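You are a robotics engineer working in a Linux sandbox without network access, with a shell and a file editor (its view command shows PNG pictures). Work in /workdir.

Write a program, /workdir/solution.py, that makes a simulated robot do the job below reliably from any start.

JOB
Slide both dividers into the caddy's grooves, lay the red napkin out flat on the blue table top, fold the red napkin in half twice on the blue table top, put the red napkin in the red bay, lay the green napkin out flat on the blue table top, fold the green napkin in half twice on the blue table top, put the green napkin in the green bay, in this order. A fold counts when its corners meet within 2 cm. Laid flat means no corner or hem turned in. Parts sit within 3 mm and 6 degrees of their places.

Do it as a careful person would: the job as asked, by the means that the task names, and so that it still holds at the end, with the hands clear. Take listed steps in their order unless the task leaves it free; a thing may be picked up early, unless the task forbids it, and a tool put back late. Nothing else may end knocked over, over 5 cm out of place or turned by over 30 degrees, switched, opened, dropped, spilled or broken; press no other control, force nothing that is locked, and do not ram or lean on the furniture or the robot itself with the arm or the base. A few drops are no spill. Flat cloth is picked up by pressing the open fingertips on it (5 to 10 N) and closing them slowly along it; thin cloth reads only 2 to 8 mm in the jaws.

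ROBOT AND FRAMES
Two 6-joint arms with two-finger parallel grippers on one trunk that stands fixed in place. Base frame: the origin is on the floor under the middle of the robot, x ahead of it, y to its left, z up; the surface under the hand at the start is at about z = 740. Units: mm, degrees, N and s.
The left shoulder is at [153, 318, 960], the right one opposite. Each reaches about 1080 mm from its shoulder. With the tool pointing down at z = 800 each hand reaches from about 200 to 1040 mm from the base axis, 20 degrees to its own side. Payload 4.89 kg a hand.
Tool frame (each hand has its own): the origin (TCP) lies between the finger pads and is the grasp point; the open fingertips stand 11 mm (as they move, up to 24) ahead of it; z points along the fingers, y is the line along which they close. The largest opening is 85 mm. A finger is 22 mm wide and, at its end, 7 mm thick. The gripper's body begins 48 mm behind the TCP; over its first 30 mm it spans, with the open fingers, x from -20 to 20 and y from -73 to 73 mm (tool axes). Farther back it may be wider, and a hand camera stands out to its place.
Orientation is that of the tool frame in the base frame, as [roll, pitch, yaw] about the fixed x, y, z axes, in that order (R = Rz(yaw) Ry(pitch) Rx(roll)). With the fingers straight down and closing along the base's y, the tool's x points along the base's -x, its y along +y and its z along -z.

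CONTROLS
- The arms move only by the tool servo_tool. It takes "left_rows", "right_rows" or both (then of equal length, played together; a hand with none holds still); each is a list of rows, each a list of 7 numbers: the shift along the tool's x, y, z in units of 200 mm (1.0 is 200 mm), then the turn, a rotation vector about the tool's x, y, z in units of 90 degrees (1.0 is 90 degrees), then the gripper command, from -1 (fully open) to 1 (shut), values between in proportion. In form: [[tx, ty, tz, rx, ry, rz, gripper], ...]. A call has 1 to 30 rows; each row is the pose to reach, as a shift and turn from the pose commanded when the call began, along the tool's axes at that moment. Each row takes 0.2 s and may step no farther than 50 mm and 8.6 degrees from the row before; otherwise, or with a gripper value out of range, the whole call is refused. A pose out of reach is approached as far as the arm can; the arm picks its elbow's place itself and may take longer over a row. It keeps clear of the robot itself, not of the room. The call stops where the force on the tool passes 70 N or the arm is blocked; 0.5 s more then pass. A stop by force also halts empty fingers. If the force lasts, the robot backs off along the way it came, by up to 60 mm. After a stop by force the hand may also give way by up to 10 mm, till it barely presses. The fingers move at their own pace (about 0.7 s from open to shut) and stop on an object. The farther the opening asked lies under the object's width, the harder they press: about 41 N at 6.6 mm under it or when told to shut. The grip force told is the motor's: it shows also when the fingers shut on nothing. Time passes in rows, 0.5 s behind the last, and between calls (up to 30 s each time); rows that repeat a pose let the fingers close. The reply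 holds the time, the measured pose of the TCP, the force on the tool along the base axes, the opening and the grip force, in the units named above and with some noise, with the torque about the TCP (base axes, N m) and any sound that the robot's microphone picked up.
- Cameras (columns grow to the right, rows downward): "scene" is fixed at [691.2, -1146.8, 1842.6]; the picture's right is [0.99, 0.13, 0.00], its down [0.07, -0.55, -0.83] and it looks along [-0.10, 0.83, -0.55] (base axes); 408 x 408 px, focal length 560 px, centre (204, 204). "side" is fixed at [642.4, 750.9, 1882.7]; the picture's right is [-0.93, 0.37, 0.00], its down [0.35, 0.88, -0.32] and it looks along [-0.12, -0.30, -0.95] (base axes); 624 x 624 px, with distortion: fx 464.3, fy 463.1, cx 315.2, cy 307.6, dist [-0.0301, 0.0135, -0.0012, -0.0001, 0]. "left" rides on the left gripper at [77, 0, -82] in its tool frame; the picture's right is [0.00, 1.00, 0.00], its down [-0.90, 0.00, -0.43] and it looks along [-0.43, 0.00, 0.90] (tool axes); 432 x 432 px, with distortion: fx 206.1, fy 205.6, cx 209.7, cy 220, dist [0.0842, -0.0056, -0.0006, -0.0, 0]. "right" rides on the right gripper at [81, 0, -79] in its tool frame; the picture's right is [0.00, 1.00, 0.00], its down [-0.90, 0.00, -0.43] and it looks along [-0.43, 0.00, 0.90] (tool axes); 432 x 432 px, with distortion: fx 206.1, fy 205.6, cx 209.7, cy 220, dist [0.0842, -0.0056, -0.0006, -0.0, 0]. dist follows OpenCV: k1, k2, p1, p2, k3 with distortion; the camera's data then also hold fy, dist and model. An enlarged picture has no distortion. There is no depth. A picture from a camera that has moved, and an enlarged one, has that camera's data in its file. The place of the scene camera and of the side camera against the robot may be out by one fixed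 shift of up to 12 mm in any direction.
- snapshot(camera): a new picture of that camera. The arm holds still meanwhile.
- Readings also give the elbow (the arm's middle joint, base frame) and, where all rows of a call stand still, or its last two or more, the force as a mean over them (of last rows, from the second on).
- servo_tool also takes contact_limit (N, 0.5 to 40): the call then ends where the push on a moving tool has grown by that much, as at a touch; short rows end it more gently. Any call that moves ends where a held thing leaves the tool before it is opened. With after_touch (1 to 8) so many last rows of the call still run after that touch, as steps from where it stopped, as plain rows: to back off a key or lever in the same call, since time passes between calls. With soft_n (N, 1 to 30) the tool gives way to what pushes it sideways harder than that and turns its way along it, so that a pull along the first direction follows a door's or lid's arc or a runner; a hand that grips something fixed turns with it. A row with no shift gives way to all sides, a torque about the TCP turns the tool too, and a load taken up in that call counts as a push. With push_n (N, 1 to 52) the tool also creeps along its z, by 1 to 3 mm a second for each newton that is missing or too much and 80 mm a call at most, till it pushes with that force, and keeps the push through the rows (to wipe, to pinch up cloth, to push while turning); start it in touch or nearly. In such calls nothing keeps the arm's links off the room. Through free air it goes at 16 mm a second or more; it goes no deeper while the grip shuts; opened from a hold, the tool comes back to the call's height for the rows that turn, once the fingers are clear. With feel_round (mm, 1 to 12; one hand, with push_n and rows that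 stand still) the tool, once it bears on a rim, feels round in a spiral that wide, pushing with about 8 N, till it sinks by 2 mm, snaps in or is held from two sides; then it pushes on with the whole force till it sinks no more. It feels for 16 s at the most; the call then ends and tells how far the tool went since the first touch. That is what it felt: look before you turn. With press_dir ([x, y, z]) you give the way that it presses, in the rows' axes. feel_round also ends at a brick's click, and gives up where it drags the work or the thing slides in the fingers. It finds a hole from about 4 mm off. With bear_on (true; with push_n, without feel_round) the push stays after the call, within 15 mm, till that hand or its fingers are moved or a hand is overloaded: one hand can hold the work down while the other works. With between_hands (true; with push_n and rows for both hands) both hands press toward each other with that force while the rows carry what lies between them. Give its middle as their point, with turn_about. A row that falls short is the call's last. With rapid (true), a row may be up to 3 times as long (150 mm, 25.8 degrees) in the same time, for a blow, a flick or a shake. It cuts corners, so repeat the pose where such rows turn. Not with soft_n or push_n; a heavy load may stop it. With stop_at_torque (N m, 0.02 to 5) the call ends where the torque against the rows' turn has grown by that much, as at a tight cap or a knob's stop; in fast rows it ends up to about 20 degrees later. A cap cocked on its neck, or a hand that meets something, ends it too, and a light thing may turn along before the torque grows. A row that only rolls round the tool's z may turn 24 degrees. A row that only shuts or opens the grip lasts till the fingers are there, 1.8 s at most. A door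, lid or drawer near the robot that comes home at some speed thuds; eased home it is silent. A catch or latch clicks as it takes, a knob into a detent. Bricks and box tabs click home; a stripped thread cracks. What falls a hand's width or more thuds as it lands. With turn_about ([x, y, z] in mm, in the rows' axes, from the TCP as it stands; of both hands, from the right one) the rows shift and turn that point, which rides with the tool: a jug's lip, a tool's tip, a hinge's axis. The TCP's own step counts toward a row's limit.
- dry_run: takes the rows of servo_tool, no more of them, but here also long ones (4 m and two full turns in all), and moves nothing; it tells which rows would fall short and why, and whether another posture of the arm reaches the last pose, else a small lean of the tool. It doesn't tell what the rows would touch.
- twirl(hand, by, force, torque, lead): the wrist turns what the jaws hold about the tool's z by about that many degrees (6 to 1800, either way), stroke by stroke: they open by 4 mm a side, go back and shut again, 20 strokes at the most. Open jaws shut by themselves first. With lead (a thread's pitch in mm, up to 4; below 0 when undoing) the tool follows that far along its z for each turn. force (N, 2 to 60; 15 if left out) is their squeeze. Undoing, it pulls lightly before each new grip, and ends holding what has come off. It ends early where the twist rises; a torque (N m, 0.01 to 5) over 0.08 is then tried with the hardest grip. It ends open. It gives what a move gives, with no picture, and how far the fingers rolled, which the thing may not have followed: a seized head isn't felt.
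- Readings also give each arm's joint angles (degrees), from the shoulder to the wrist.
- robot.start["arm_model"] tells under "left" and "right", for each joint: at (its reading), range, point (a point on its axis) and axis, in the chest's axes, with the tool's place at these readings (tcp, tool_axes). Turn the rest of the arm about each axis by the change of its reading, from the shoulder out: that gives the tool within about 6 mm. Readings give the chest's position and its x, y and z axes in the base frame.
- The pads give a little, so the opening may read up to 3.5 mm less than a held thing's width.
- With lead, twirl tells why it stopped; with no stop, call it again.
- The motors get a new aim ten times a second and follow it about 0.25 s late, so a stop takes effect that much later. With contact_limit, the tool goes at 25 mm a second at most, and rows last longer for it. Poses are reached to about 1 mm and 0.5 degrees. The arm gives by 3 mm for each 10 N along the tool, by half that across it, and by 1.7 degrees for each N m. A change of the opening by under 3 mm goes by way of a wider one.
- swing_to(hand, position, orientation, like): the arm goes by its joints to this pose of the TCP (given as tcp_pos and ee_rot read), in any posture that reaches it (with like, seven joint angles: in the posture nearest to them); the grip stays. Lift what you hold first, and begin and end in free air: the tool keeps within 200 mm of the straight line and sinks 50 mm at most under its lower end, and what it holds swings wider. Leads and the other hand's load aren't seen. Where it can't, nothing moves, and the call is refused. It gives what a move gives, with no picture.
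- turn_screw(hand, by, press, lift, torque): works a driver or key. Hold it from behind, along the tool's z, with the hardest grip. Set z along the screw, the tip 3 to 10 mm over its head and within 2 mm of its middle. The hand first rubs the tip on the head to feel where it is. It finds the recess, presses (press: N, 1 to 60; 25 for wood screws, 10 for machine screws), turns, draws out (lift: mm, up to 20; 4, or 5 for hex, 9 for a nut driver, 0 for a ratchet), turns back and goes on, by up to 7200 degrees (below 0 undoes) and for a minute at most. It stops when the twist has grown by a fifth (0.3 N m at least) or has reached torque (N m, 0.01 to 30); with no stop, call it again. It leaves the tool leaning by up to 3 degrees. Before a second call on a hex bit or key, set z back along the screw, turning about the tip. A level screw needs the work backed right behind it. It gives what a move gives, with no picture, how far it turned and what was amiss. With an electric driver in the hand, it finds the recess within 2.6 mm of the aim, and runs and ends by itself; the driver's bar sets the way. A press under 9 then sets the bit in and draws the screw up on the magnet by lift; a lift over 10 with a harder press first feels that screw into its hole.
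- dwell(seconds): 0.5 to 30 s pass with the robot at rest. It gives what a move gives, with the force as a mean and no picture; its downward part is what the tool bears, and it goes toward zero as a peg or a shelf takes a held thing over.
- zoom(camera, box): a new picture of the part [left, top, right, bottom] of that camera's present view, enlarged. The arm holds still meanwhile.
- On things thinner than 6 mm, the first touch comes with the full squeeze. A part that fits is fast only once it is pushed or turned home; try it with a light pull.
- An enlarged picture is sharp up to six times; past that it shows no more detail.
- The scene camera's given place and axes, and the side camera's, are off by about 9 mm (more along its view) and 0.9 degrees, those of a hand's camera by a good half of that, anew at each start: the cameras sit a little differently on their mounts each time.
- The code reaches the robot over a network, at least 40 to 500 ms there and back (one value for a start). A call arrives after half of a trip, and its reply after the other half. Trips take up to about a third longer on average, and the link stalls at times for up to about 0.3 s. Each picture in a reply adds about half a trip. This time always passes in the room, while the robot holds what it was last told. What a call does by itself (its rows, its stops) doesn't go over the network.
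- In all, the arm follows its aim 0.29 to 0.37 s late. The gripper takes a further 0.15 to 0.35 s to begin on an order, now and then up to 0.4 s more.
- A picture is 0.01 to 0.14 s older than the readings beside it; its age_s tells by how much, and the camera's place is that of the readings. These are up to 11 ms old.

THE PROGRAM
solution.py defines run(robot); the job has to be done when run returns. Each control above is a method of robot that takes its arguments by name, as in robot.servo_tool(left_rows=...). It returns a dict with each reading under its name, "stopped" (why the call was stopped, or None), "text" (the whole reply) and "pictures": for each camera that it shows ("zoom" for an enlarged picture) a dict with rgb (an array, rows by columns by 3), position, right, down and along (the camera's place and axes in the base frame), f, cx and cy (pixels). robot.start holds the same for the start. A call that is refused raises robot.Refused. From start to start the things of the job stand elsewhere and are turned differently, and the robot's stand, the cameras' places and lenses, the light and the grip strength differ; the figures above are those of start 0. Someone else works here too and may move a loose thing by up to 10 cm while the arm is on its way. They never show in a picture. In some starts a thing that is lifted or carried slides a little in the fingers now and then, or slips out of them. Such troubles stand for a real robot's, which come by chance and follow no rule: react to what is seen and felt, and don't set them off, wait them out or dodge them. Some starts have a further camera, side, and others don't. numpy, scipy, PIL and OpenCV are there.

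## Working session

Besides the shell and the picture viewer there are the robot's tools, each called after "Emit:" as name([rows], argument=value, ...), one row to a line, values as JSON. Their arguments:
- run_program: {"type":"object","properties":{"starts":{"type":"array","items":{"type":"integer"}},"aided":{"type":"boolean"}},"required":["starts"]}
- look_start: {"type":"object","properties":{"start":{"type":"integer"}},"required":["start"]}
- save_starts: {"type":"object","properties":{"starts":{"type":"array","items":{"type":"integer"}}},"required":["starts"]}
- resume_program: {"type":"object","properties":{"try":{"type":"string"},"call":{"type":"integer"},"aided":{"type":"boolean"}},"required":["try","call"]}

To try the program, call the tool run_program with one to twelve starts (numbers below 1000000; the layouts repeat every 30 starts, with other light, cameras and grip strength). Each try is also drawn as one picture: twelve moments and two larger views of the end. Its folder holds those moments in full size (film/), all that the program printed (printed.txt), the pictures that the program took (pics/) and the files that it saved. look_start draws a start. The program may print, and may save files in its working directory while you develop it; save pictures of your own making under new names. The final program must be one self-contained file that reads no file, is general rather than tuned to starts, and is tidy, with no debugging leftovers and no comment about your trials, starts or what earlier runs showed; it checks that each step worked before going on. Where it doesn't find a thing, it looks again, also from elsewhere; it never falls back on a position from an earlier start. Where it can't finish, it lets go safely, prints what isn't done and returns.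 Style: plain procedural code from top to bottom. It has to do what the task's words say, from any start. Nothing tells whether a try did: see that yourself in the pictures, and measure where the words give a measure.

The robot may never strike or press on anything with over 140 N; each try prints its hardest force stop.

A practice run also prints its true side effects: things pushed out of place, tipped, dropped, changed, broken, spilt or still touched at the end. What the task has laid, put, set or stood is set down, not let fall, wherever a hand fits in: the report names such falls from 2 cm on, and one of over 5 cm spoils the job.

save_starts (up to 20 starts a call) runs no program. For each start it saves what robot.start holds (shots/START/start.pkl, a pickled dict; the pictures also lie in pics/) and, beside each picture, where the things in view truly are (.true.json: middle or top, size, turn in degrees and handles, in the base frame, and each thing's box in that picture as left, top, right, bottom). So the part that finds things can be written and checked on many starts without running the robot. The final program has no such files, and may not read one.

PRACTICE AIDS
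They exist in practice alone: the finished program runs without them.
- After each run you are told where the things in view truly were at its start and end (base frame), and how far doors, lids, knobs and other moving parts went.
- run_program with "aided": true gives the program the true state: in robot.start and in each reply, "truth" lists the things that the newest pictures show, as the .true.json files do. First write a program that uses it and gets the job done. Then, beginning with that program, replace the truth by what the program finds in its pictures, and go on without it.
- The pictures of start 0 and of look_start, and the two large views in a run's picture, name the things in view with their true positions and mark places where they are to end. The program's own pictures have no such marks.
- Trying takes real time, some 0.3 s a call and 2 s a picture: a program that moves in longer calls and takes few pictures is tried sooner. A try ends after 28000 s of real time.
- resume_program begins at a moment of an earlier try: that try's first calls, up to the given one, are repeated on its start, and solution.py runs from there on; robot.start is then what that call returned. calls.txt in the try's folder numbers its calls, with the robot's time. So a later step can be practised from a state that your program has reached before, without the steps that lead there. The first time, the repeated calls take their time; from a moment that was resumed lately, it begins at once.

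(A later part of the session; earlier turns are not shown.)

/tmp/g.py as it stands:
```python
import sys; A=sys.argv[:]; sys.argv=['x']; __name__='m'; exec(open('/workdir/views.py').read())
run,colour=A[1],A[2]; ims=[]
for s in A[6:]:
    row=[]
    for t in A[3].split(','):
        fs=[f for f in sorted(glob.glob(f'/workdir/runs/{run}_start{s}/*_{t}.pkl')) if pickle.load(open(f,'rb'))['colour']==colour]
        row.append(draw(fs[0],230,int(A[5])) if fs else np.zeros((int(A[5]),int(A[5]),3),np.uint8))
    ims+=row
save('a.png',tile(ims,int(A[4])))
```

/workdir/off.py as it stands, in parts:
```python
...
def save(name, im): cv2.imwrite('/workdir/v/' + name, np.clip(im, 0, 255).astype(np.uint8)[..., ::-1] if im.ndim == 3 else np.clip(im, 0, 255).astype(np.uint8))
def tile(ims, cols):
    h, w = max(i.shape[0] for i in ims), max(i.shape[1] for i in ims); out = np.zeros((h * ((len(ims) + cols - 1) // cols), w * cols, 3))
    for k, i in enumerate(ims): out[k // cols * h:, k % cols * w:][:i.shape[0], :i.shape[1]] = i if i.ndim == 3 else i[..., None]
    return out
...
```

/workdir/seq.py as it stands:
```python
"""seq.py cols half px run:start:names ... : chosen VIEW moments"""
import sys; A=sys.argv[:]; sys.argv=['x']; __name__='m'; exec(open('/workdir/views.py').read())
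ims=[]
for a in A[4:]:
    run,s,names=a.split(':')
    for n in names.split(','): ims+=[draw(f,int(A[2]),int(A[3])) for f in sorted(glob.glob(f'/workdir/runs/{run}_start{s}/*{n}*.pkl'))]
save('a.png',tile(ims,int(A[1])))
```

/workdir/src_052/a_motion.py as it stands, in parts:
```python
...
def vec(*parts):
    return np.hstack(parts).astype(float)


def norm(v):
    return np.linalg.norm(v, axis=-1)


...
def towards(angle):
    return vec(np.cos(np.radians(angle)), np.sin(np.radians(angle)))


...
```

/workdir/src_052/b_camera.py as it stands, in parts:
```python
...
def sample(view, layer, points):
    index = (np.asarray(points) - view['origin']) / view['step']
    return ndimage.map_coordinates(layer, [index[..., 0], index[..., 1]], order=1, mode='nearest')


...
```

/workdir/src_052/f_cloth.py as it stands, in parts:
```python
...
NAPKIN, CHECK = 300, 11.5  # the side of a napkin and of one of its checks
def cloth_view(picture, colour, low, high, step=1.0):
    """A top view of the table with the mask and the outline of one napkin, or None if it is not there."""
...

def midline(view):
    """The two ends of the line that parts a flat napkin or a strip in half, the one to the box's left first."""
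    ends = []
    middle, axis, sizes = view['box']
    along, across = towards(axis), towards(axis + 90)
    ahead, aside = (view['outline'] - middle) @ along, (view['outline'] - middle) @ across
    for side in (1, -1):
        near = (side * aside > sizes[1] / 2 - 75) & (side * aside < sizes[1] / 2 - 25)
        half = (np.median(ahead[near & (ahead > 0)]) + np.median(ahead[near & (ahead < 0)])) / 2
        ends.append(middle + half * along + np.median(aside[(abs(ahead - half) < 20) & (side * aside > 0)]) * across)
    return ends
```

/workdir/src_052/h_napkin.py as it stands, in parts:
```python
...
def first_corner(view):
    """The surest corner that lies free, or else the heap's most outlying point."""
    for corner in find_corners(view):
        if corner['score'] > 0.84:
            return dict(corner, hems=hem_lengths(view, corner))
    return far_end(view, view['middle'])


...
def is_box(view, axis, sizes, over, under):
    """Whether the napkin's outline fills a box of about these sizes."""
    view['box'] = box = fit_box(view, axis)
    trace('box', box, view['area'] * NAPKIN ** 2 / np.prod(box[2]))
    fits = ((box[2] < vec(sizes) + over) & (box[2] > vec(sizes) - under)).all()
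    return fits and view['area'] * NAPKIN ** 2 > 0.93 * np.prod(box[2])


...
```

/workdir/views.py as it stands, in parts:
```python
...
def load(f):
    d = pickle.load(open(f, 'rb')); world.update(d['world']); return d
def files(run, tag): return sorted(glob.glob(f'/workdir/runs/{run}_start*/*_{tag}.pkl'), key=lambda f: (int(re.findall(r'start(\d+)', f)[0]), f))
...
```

View /workdir/v/a.png

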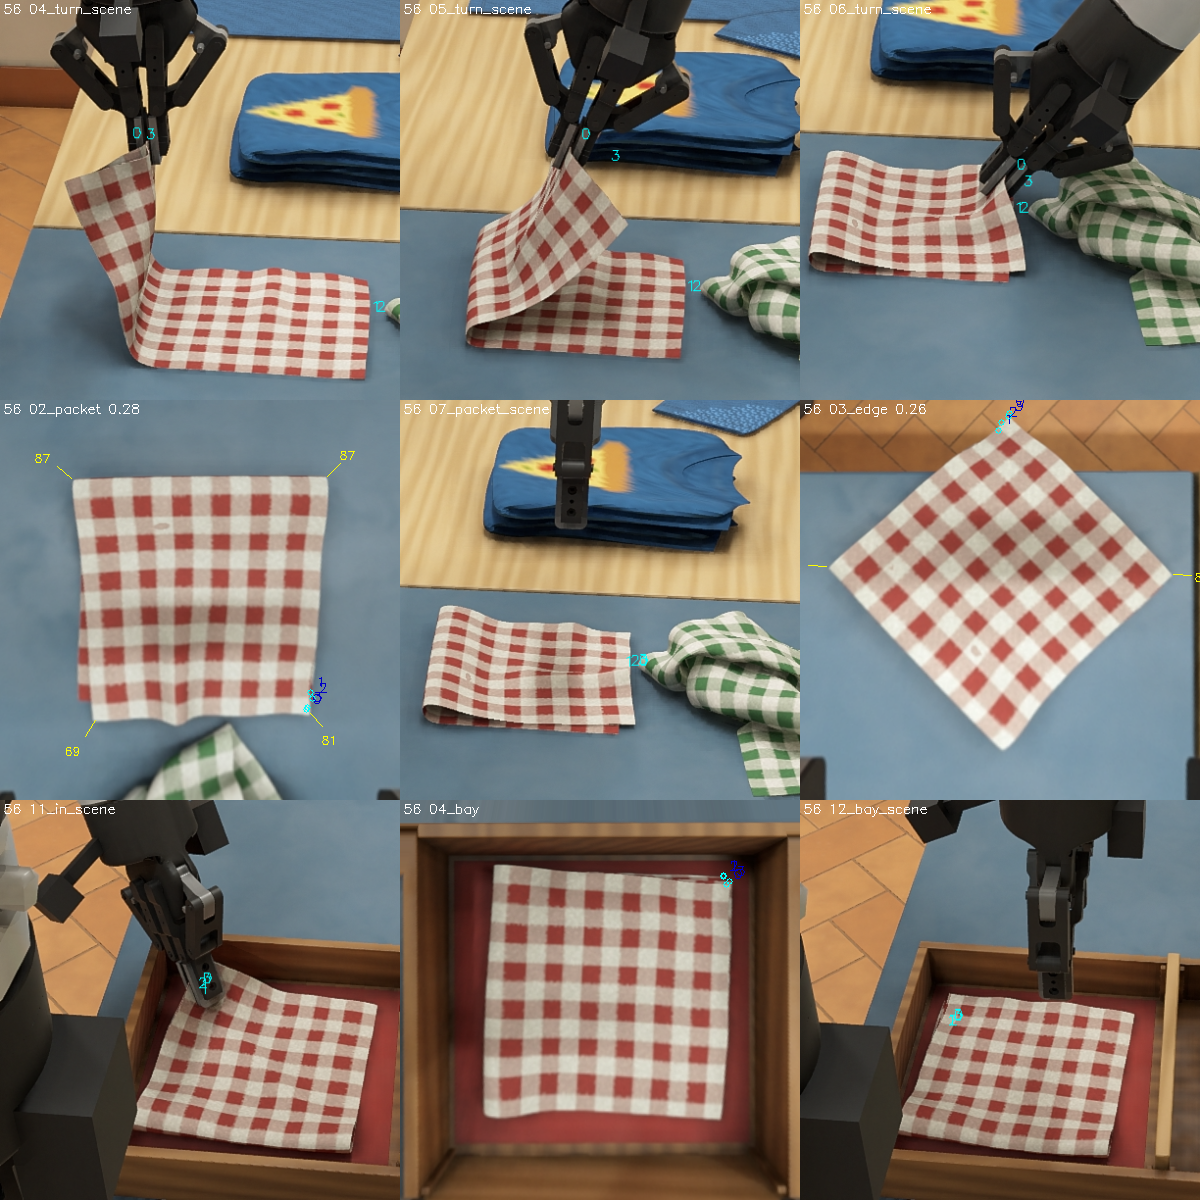

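```bash
cd /workdir; python3 - <<'E'
s=open('src/f_cloth.py').read()
a=s.index('def midline')
s=s[:a]+'''def midline(view):
    """The two ends of the line between the checks that parts a flat napkin in half, the left one first."""
    ends = []
    middle, axis, sizes = view['box']
    along, across = towards(axis), towards(axis + 90)
    ahead, aside = (view['outline'] - middle) @ along, (view['outline'] - middle) @ across
    steps, inside = np.mgrid[-2 * CHECK:2 * CHECK:0.5, 4:27].reshape(2, -1, 1)
    for side in (1, -1):
        near = (side * aside > sizes[1] / 2 - 75) & (side * aside < sizes[1] / 2 - 25)
        first, last = np.median(ahead[near & (ahead < 0)]), np.median(ahead[near & (ahead > 0)])
        hem = np.median(aside[(abs(ahead) < 20) & (side * aside > 0)])
        places = vec(first + 2 * CHECK + 2, (first + last) / 2 + np.arange(-CHECK, CHECK, 0.5))
        ink = sample(view, view['ink'], middle + (places[:, None, None] + steps) * along + (hem - side * inside) * across)
        darkening = ink @ np.sin(np.pi * steps[:, 0] / CHECK)
        ends.append(middle + places[1 + np.argmin(darkening[1:] * darkening[0])] * along + hem * across)
    return ends


'''
open('src/f_cloth.py','w').write(s)
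E
cat > /tmp/ml.py <<'E'
import sys; sys.argv=['x']; __name__='m'; exec(open('/workdir/views.py').read())
trace=lambda *a:None
for run in ('049','050'):
  for f in files(run,'flat'):
    d=load(f); v=cloth_view(d['picture'],d['colour'],*d['box']); is_box(v,0,(300,300),15,12)
    l,r=midline(v); c=np.array(d['truth'][0],float)[:,:2]; L=c[c[:,1]>365]; R=c[c[:,1]<365]
    print(f[-26:], d['colour'], v['box'][2].round(), 'from near corner', (l[0]-L[:,0].min()).round(1),(r[0]-R[:,0].min()).round(1),'far', (L[:,0].max()-l[0]).round(1),(R[:,0].max()-r[0]).round(1))
for run in ('050',):
  for f in files(run,'heap'):
    if '/01_' in f and int(f.split('start')[1][:2])<52 or 'green'==load(f)['colour'] and int(f.split('start')[1][:2])<52:
        d=load(f); v=cloth_view(d['picture'],d['colour'],*d['box']); print(f[-26:],d['colour'],first_corner(v))
E
python3 /tmp/ml.py; python3 /tmp/g.py 050 red heap,kite,triangle,laid 4 330 48 53 57
```

```text
ns/049_start37/15_flat.pkl red [301. 304.] from near corner 153.7 149.6 far 126.3 146.4
ns/049_start38/09_flat.pkl red [297. 305.] from near corner 151.1 126.8 far 127.9 148.2
ns/049_start39/11_flat.pkl red [304. 303.] from near corner 151.1 151.3 far 152.9 142.7
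ns/049_start40/25_flat.pkl red [306. 298.] from near corner 145.6 150.9 far 151.4 149.1
ns/049_start41/13_flat.pkl red [304. 305.] from near corner 152.9 151.1 far 148.1 151.9
ns/049_start44/12_flat.pkl red [293. 305.] from near corner 115.3 137.1 far 146.7 151.9
ns/049_start45/17_flat.pkl red [307. 293.] from near corner 153.7 146.4 far 143.3 151.6
ns/049_start46/11_flat.pkl red [304. 305.] from near corner 153.6 141.9 far 148.4 152.1
ns/050_start48/09_flat.pkl red [303. 299.] from near corner 154.0 150.9 far 146.0 145.1
ns/050_start49/24_flat.pkl green [300. 302.] from near corner 132.3 151.6 far 148.7 148.4
ns/050_start50/13_flat.pkl red [306. 306.] from near corner 152.4 149.4 far 150.6 146.6
ns/050_start51/13_flat.pkl red [305. 307.] from near corner 153.7 150.8 far 145.3 150.2
ns/050_start53/26_flat.pkl green [303. 303.] from near corner 149.9 147.2 far 150.1 152.8
ns/050_start54/29_flat.pkl green [299. 298.] from near corner 152.6 148.9 far 148.4 138.1
ns/050_start55/13_flat.pkl red [302. 304.] from near corner 165.8 149.1 far 141.2 141.9
ns/050_start55/27_flat.pkl green [302. 303.] from near corner 150.5 144.5 far 145.5 143.5
ns/050_start56/09_flat.pkl red [306. 304.] from near corner 152.8 150.6 far 150.2 142.4Traceback (most recent call last):
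  File "/tmp/ml.py", line 6, in <module>
    l,r=midline(v); c=np.array(d['truth'][0],float)[:,:2]; L=c[c[:,1]>365]; R=c[c[:,1]<365]
                               ~~~~~~~~~~^^^
TypeError: 'NoneType' object is not subscriptable
```

```bash
cd /workdir; sed -i "s/    l,r=midline(v); c=/    if not d['truth']: continue\n    l,r=midline(v); c=/" /tmp/ml.py; python3 /tmp/ml.py | tail -12;  python3 seq.py 3 180 420 049:37:15_flat 049:38:09_flat 049:44:12_flat 050:49:24_flat 050:55:13_flat 050:48:09_flat
```

```text
ns/050_start48/01_heap.pkl red {'tip': array([433.64, 593.  ]), 'inward': np.float64(32.16079778679611), 'score': np.float64(0.9190162566274702), 'hems': array([75.39, 59.7 ])}
ns/050_start48/12_heap.pkl green {'tip': array([689.88, 561.71]), 'inward': np.float64(51.32148634306154), 'score': np.float64(0.8832236001686117), 'hems': array([100.41,  80.85])}
ns/050_start48/25_heap.pkl green {'tip': array([695.85, 505.63]), 'inward': np.float64(-135.9700589109832), 'score': np.float64(0.8433364686155298), 'hems': array([284.9 , 286.71])}
ns/050_start49/01_heap.pkl red {'tip': array([433.35, 593.25]), 'inward': np.float64(32.64126492603286), 'score': np.float64(0.9229673777280691), 'hems': array([75.03, 59.79])}
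ns/050_start49/08_heap.pkl green {'tip': array([689.86, 562.15]), 'inward': np.float64(52.39876098605429), 'score': np.float64(0.9027022819342241), 'hems': array([97.76, 80.67])}
ns/050_start49/09_heap.pkl green {'tip': array([697.78, 549.67]), 'inward': np.float64(62.40989080579481), 'score': np.float64(0.8893428155782409), 'hems': array([84.07, 95.5 ])}
ns/050_start50/01_heap.pkl red {'tip': array([432.7 , 592.39]), 'inward': np.float64(32.58965848015762), 'score': np.float64(0.8862058323400261), 'hems': array([78.27, 59.33])}
ns/050_start50/18_heap.pkl green {'tip': array([689.86, 561.29]), 'inward': np.float64(52.09755002133421), 'score': np.float64(0.8982497907718184), 'hems': array([100.35,  80.53])}
ns/050_start50/20_heap.pkl green {'tip': array([691.9 , 529.31]), 'inward': np.float64(-131.81105250604912), 'hems': array([0., 0.])}
ns/050_start51/01_heap.pkl red {'tip': array([433.3 , 592.77]), 'inward': np.float64(32.413896395420615), 'score': np.float64(0.9134502755196678), 'hems': array([75.21, 59.81])}
ns/050_start51/18_heap.pkl green {'tip': array([690.19, 561.79]), 'inward': np.float64(52.59979273236669), 'score': np.float64(0.8805185147014833), 'hems': array([98.35, 80.5 ])}
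ns/050_start51/19_heap.pkl green {'tip': array([699.22, 549.23]), 'inward': np.float64(63.3426972609248), 'score': np.float64(0.8836736273758279), 'hems': array([84.2 , 86.39])}
```

View /workdir/v/a.png

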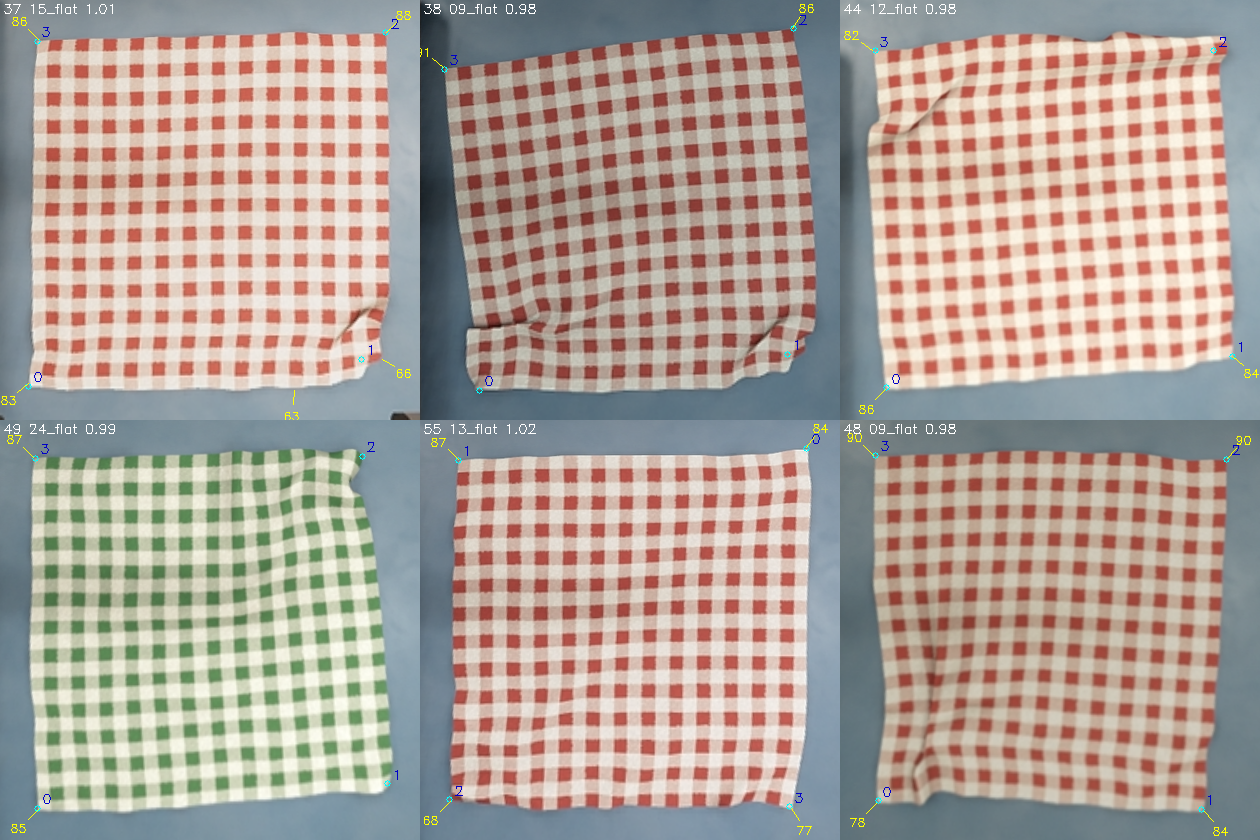

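```bash
cd /workdir; python3 brief.py 049 | grep -o '^#[0-9]*[rg]\|<[0-9]*,[0-9]*>' | tr '\n' ' '; grep -h 'STATE.*\(hang 1\|strip\)' runs/050_start48/log.txt runs/050_start49/log.txt runs/049_start3[78]/log.txt runs/049_start44/log.txt; python3 seq.py 4 180 330 049:37:strip 049:38:strip 049:44:strip 050:49:strip 050:55:strip 050:48:strip 050:53:strip 050:54:strip 050:50:strip 049:45:strip 049:46:strip
```

```text
#36r #36g #37r <16,27> #37g #38r <19,28> #38g #39r <13,16> #39g #40r <7,11> #40g #41r <4,8> #41g #42r #42g #43r #43g #44r <25,30> #44g #45r <3,28> #45g #46r <3,19> #46g #47r #47g STATE 277 hang 1 [[270, 232, 739], [287, 517, 771], [284, 514, 770], [280, 217, 772]] 300.0 917.0 [2.1, 1.5]
STATE 295 strip [[370, 224, 741], [393, 523, 741], [390, 514, 741], [405, 213, 741]] 310.0 758.0 []
STATE 620 hang 1 [[274, 221, 771], [276, 509, 779], [275, 511, 761], [261, 220, 775]] 292.0 916.0 [1.6, 1.9]
STATE 638 strip [[394, 215, 741], [403, 518, 743], [380, 513, 741], [395, 214, 746]] 304.0 756.0 []
STATE 445 hang 1 [[273, 193, 771], [278, 482, 777], [296, 505, 783], [266, 207, 774]] 313.0 917.0 [2.0, 2.1]
STATE 466 strip [[388, 191, 741], [397, 485, 750], [407, 509, 741], [390, 207, 744]] 319.0 753.0 []
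STATE 346 hang 1 [[281, 207, 754], [288, 482, 787], [301, 494, 802], [287, 204, 786]] 292.0 919.0 [1.9, 1.9]
STATE 367 strip [[374, 207, 750], [404, 490, 752], [413, 503, 741], [401, 203, 742]] 300.0 765.0 []
STATE 516 hang 1 [[274, 206, 768], [276, 504, 790], [278, 510, 769], [263, 216, 741]] 304.0 917.0 [1.9, 0.9]
STATE 536 strip [[391, 202, 741], [406, 503, 741], [381, 510, 741], [362, 210, 741]] 308.0 750.0 []
```

View /workdir/v/a.png

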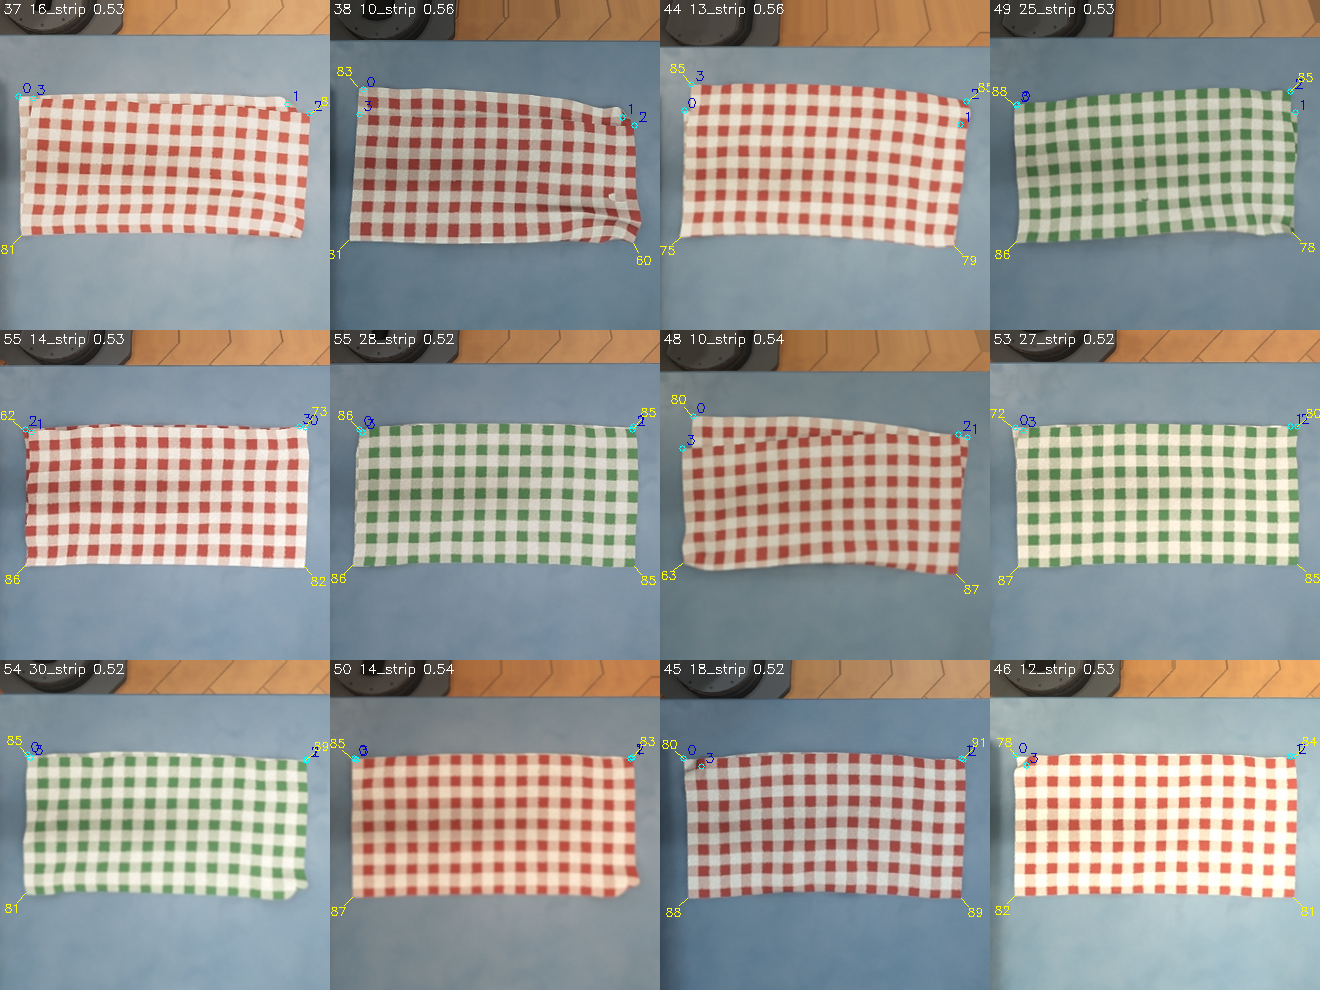

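```bash
cd /workdir; python3 - <<'E'
s=open('src/f_cloth.py').read()
a=s.index('def midline')
s=s[:a]+'''def stripe_waves(view):
    """Per axis of a spread napkin's box, the stripes as a complex wave; its phase tells how far they are shifted."""
    middle, axis, _ = view['box']
    inside = view['mask'] * 1.0
    level = ndimage.gaussian_filter(view['ink'] * inside, 12) / (ndimage.gaussian_filter(inside, 12) + 1e-6)
    carriers = [np.exp(-1j * np.pi / CHECK * (view['places'] - middle) @ towards(axis + turn)) for turn in (0, 90)]
    return [ndimage.gaussian_filter((view['ink'] - level) * inside * carrier, 10) for carrier in carriers]


def rumple(view):
    """By what share the checks of a spread napkin are squeezed or skewed, at each place."""
    slopes = [np.angle(np.roll(wave, -1, k) / (wave + 1e-9)) * CHECK / np.pi for wave in stripe_waves(view) for k in (0, 1)]
    return norm(np.dstack(slopes)) * ndimage.binary_erosion(view['mask'], iterations=12)


def midline(view):
    """The two ends of the line between the checks that parts a flat napkin in half, the left one first."""
    middle, axis, sizes = view['box']
    along, across = towards(axis), towards(axis + 90)
    ahead, aside = (view['outline'] - middle) @ along, (view['outline'] - middle) @ across
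    hems, inward = view['outline'][abs(aside) < 100], np.outer(-np.sign(ahead[abs(aside) < 100]), along)
    darker = (sample(view, view['ink'], hems + 7 * inward) - sample(view, view['ink'], hems + 18 * inward)) @ inward @ along
    wave, ends = stripe_waves(view)[0], []
    for side in (1, -1):
        hem = middle + np.median(aside[(abs(ahead) < 20) & (side * aside > 0)]) * across
        phase = np.angle(sample(view, wave, [hem - 20 * side * across])[0] * np.sign(darker) * -1j)
        ends.append(hem - phase * CHECK / np.pi * along)
    return ends


'''
open('src/f_cloth.py','w').write(s)
E
cat > /tmp/ml.py <<'E'
import sys; sys.argv=['x']; __name__='m'; exec(open('/workdir/views.py').read())
trace=lambda *a:None; ims=[]
for run in ('049','050'):
  for f in files(run,'flat'):
    d=load(f); v=cloth_view(d['picture'],d['colour'],*d['box']); is_box(v,0,(300,300),15,12)
    if not d['truth']: continue
    l,r=midline(v); c=np.array(d['truth'][0],float)[:,:2]; L=c[c[:,1]>365]; R=c[c[:,1]<365]; m=rumple(v)
    print(f[-23:], d['colour'][0], v['box'][2].round(), 'near', (l[0]-L[:,0].min()).round(),(r[0]-R[:,0].min()).round(),'far', (L[:,0].max()-l[0]).round(),(R[:,0].max()-r[0]).round(), 'max',m.max().round(2), [(m>t).sum() for t in (.15,.2,.3)])
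    im=v['rgb'].copy(); im[...,2]=np.where(m>.15,255,im[...,2]); im[...,1]=np.where(m>.3,255,im[...,1]); im=cv2.resize(im[70:-70,70:-70],(230,230)).astype(np.uint8); cv2.putText(im,f[-14:-12],(3,13),0,.45,(255,255,255)); ims.append(im)
save('a.png',tile(ims,6))
E
python3 /tmp/ml.py
```

```text
049_start37/15_flat.pkl r [301. 304.] near 154.0 150.0 far 126.0 146.0 max 0.48 [np.int64(2169), np.int64(1315), np.int64(745)]
049_start38/09_flat.pkl r [297. 305.] near 151.0 127.0 far 128.0 148.0 max 8.34 [np.int64(8889), np.int64(5955), np.int64(3022)]
049_start39/11_flat.pkl r [304. 303.] near 151.0 151.0 far 153.0 143.0 max 0.41 [np.int64(2346), np.int64(1197), np.int64(268)]
049_start40/25_flat.pkl r [306. 298.] near 145.0 151.0 far 152.0 149.0 max 0.36 [np.int64(2748), np.int64(1012), np.int64(131)]
049_start41/13_flat.pkl r [304. 305.] near 152.0 151.0 far 149.0 152.0 max 0.25 [np.int64(883), np.int64(286), np.int64(0)]
049_start44/12_flat.pkl r [293. 305.] near 116.0 138.0 far 146.0 151.0 max 2.89 [np.int64(7208), np.int64(5320), np.int64(2861)]
049_start45/17_flat.pkl r [307. 293.] near 153.0 147.0 far 144.0 151.0 max 11.26 [np.int64(5701), np.int64(3692), np.int64(1864)]
049_start46/11_flat.pkl r [304. 305.] near 153.0 142.0 far 149.0 152.0 max 0.3 [np.int64(696), np.int64(356), np.int64(0)]
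050_start48/09_flat.pkl r [303. 299.] near 153.0 151.0 far 147.0 145.0 max 11.15 [np.int64(8050), np.int64(3897), np.int64(1539)]
050_start49/24_flat.pkl g [300. 302.] near 133.0 152.0 far 148.0 148.0 max 0.31 [np.int64(5202), np.int64(1906), np.int64(26)]
050_start50/13_flat.pkl r [306. 306.] near 152.0 149.0 far 151.0 147.0 max 11.12 [np.int64(2386), np.int64(1557), np.int64(833)]
050_start51/13_flat.pkl r [305. 307.] near 153.0 151.0 far 146.0 150.0 max 0.21 [np.int64(513), np.int64(36), np.int64(0)]
050_start53/26_flat.pkl g [303. 303.] near 150.0 147.0 far 150.0 153.0 max 0.15 [np.int64(81), np.int64(0), np.int64(0)]
050_start54/29_flat.pkl g [299. 298.] near 152.0 149.0 far 149.0 138.0 max 10.4 [np.int64(3757), np.int64(2339), np.int64(1132)]
050_start55/13_flat.pkl r [302. 304.] near 154.0 149.0 far 153.0 142.0 max 0.39 [np.int64(837), np.int64(397), np.int64(176)]
050_start55/27_flat.pkl g [302. 303.] near 151.0 145.0 far 145.0 143.0 max 0.19 [np.int64(1052), np.int64(0), np.int64(0)]
050_start56/09_flat.pkl r [306. 304.] near 153.0 151.0 far 150.0 142.0 max 0.39 [np.int64(926), np.int64(667), np.int64(271)]
```

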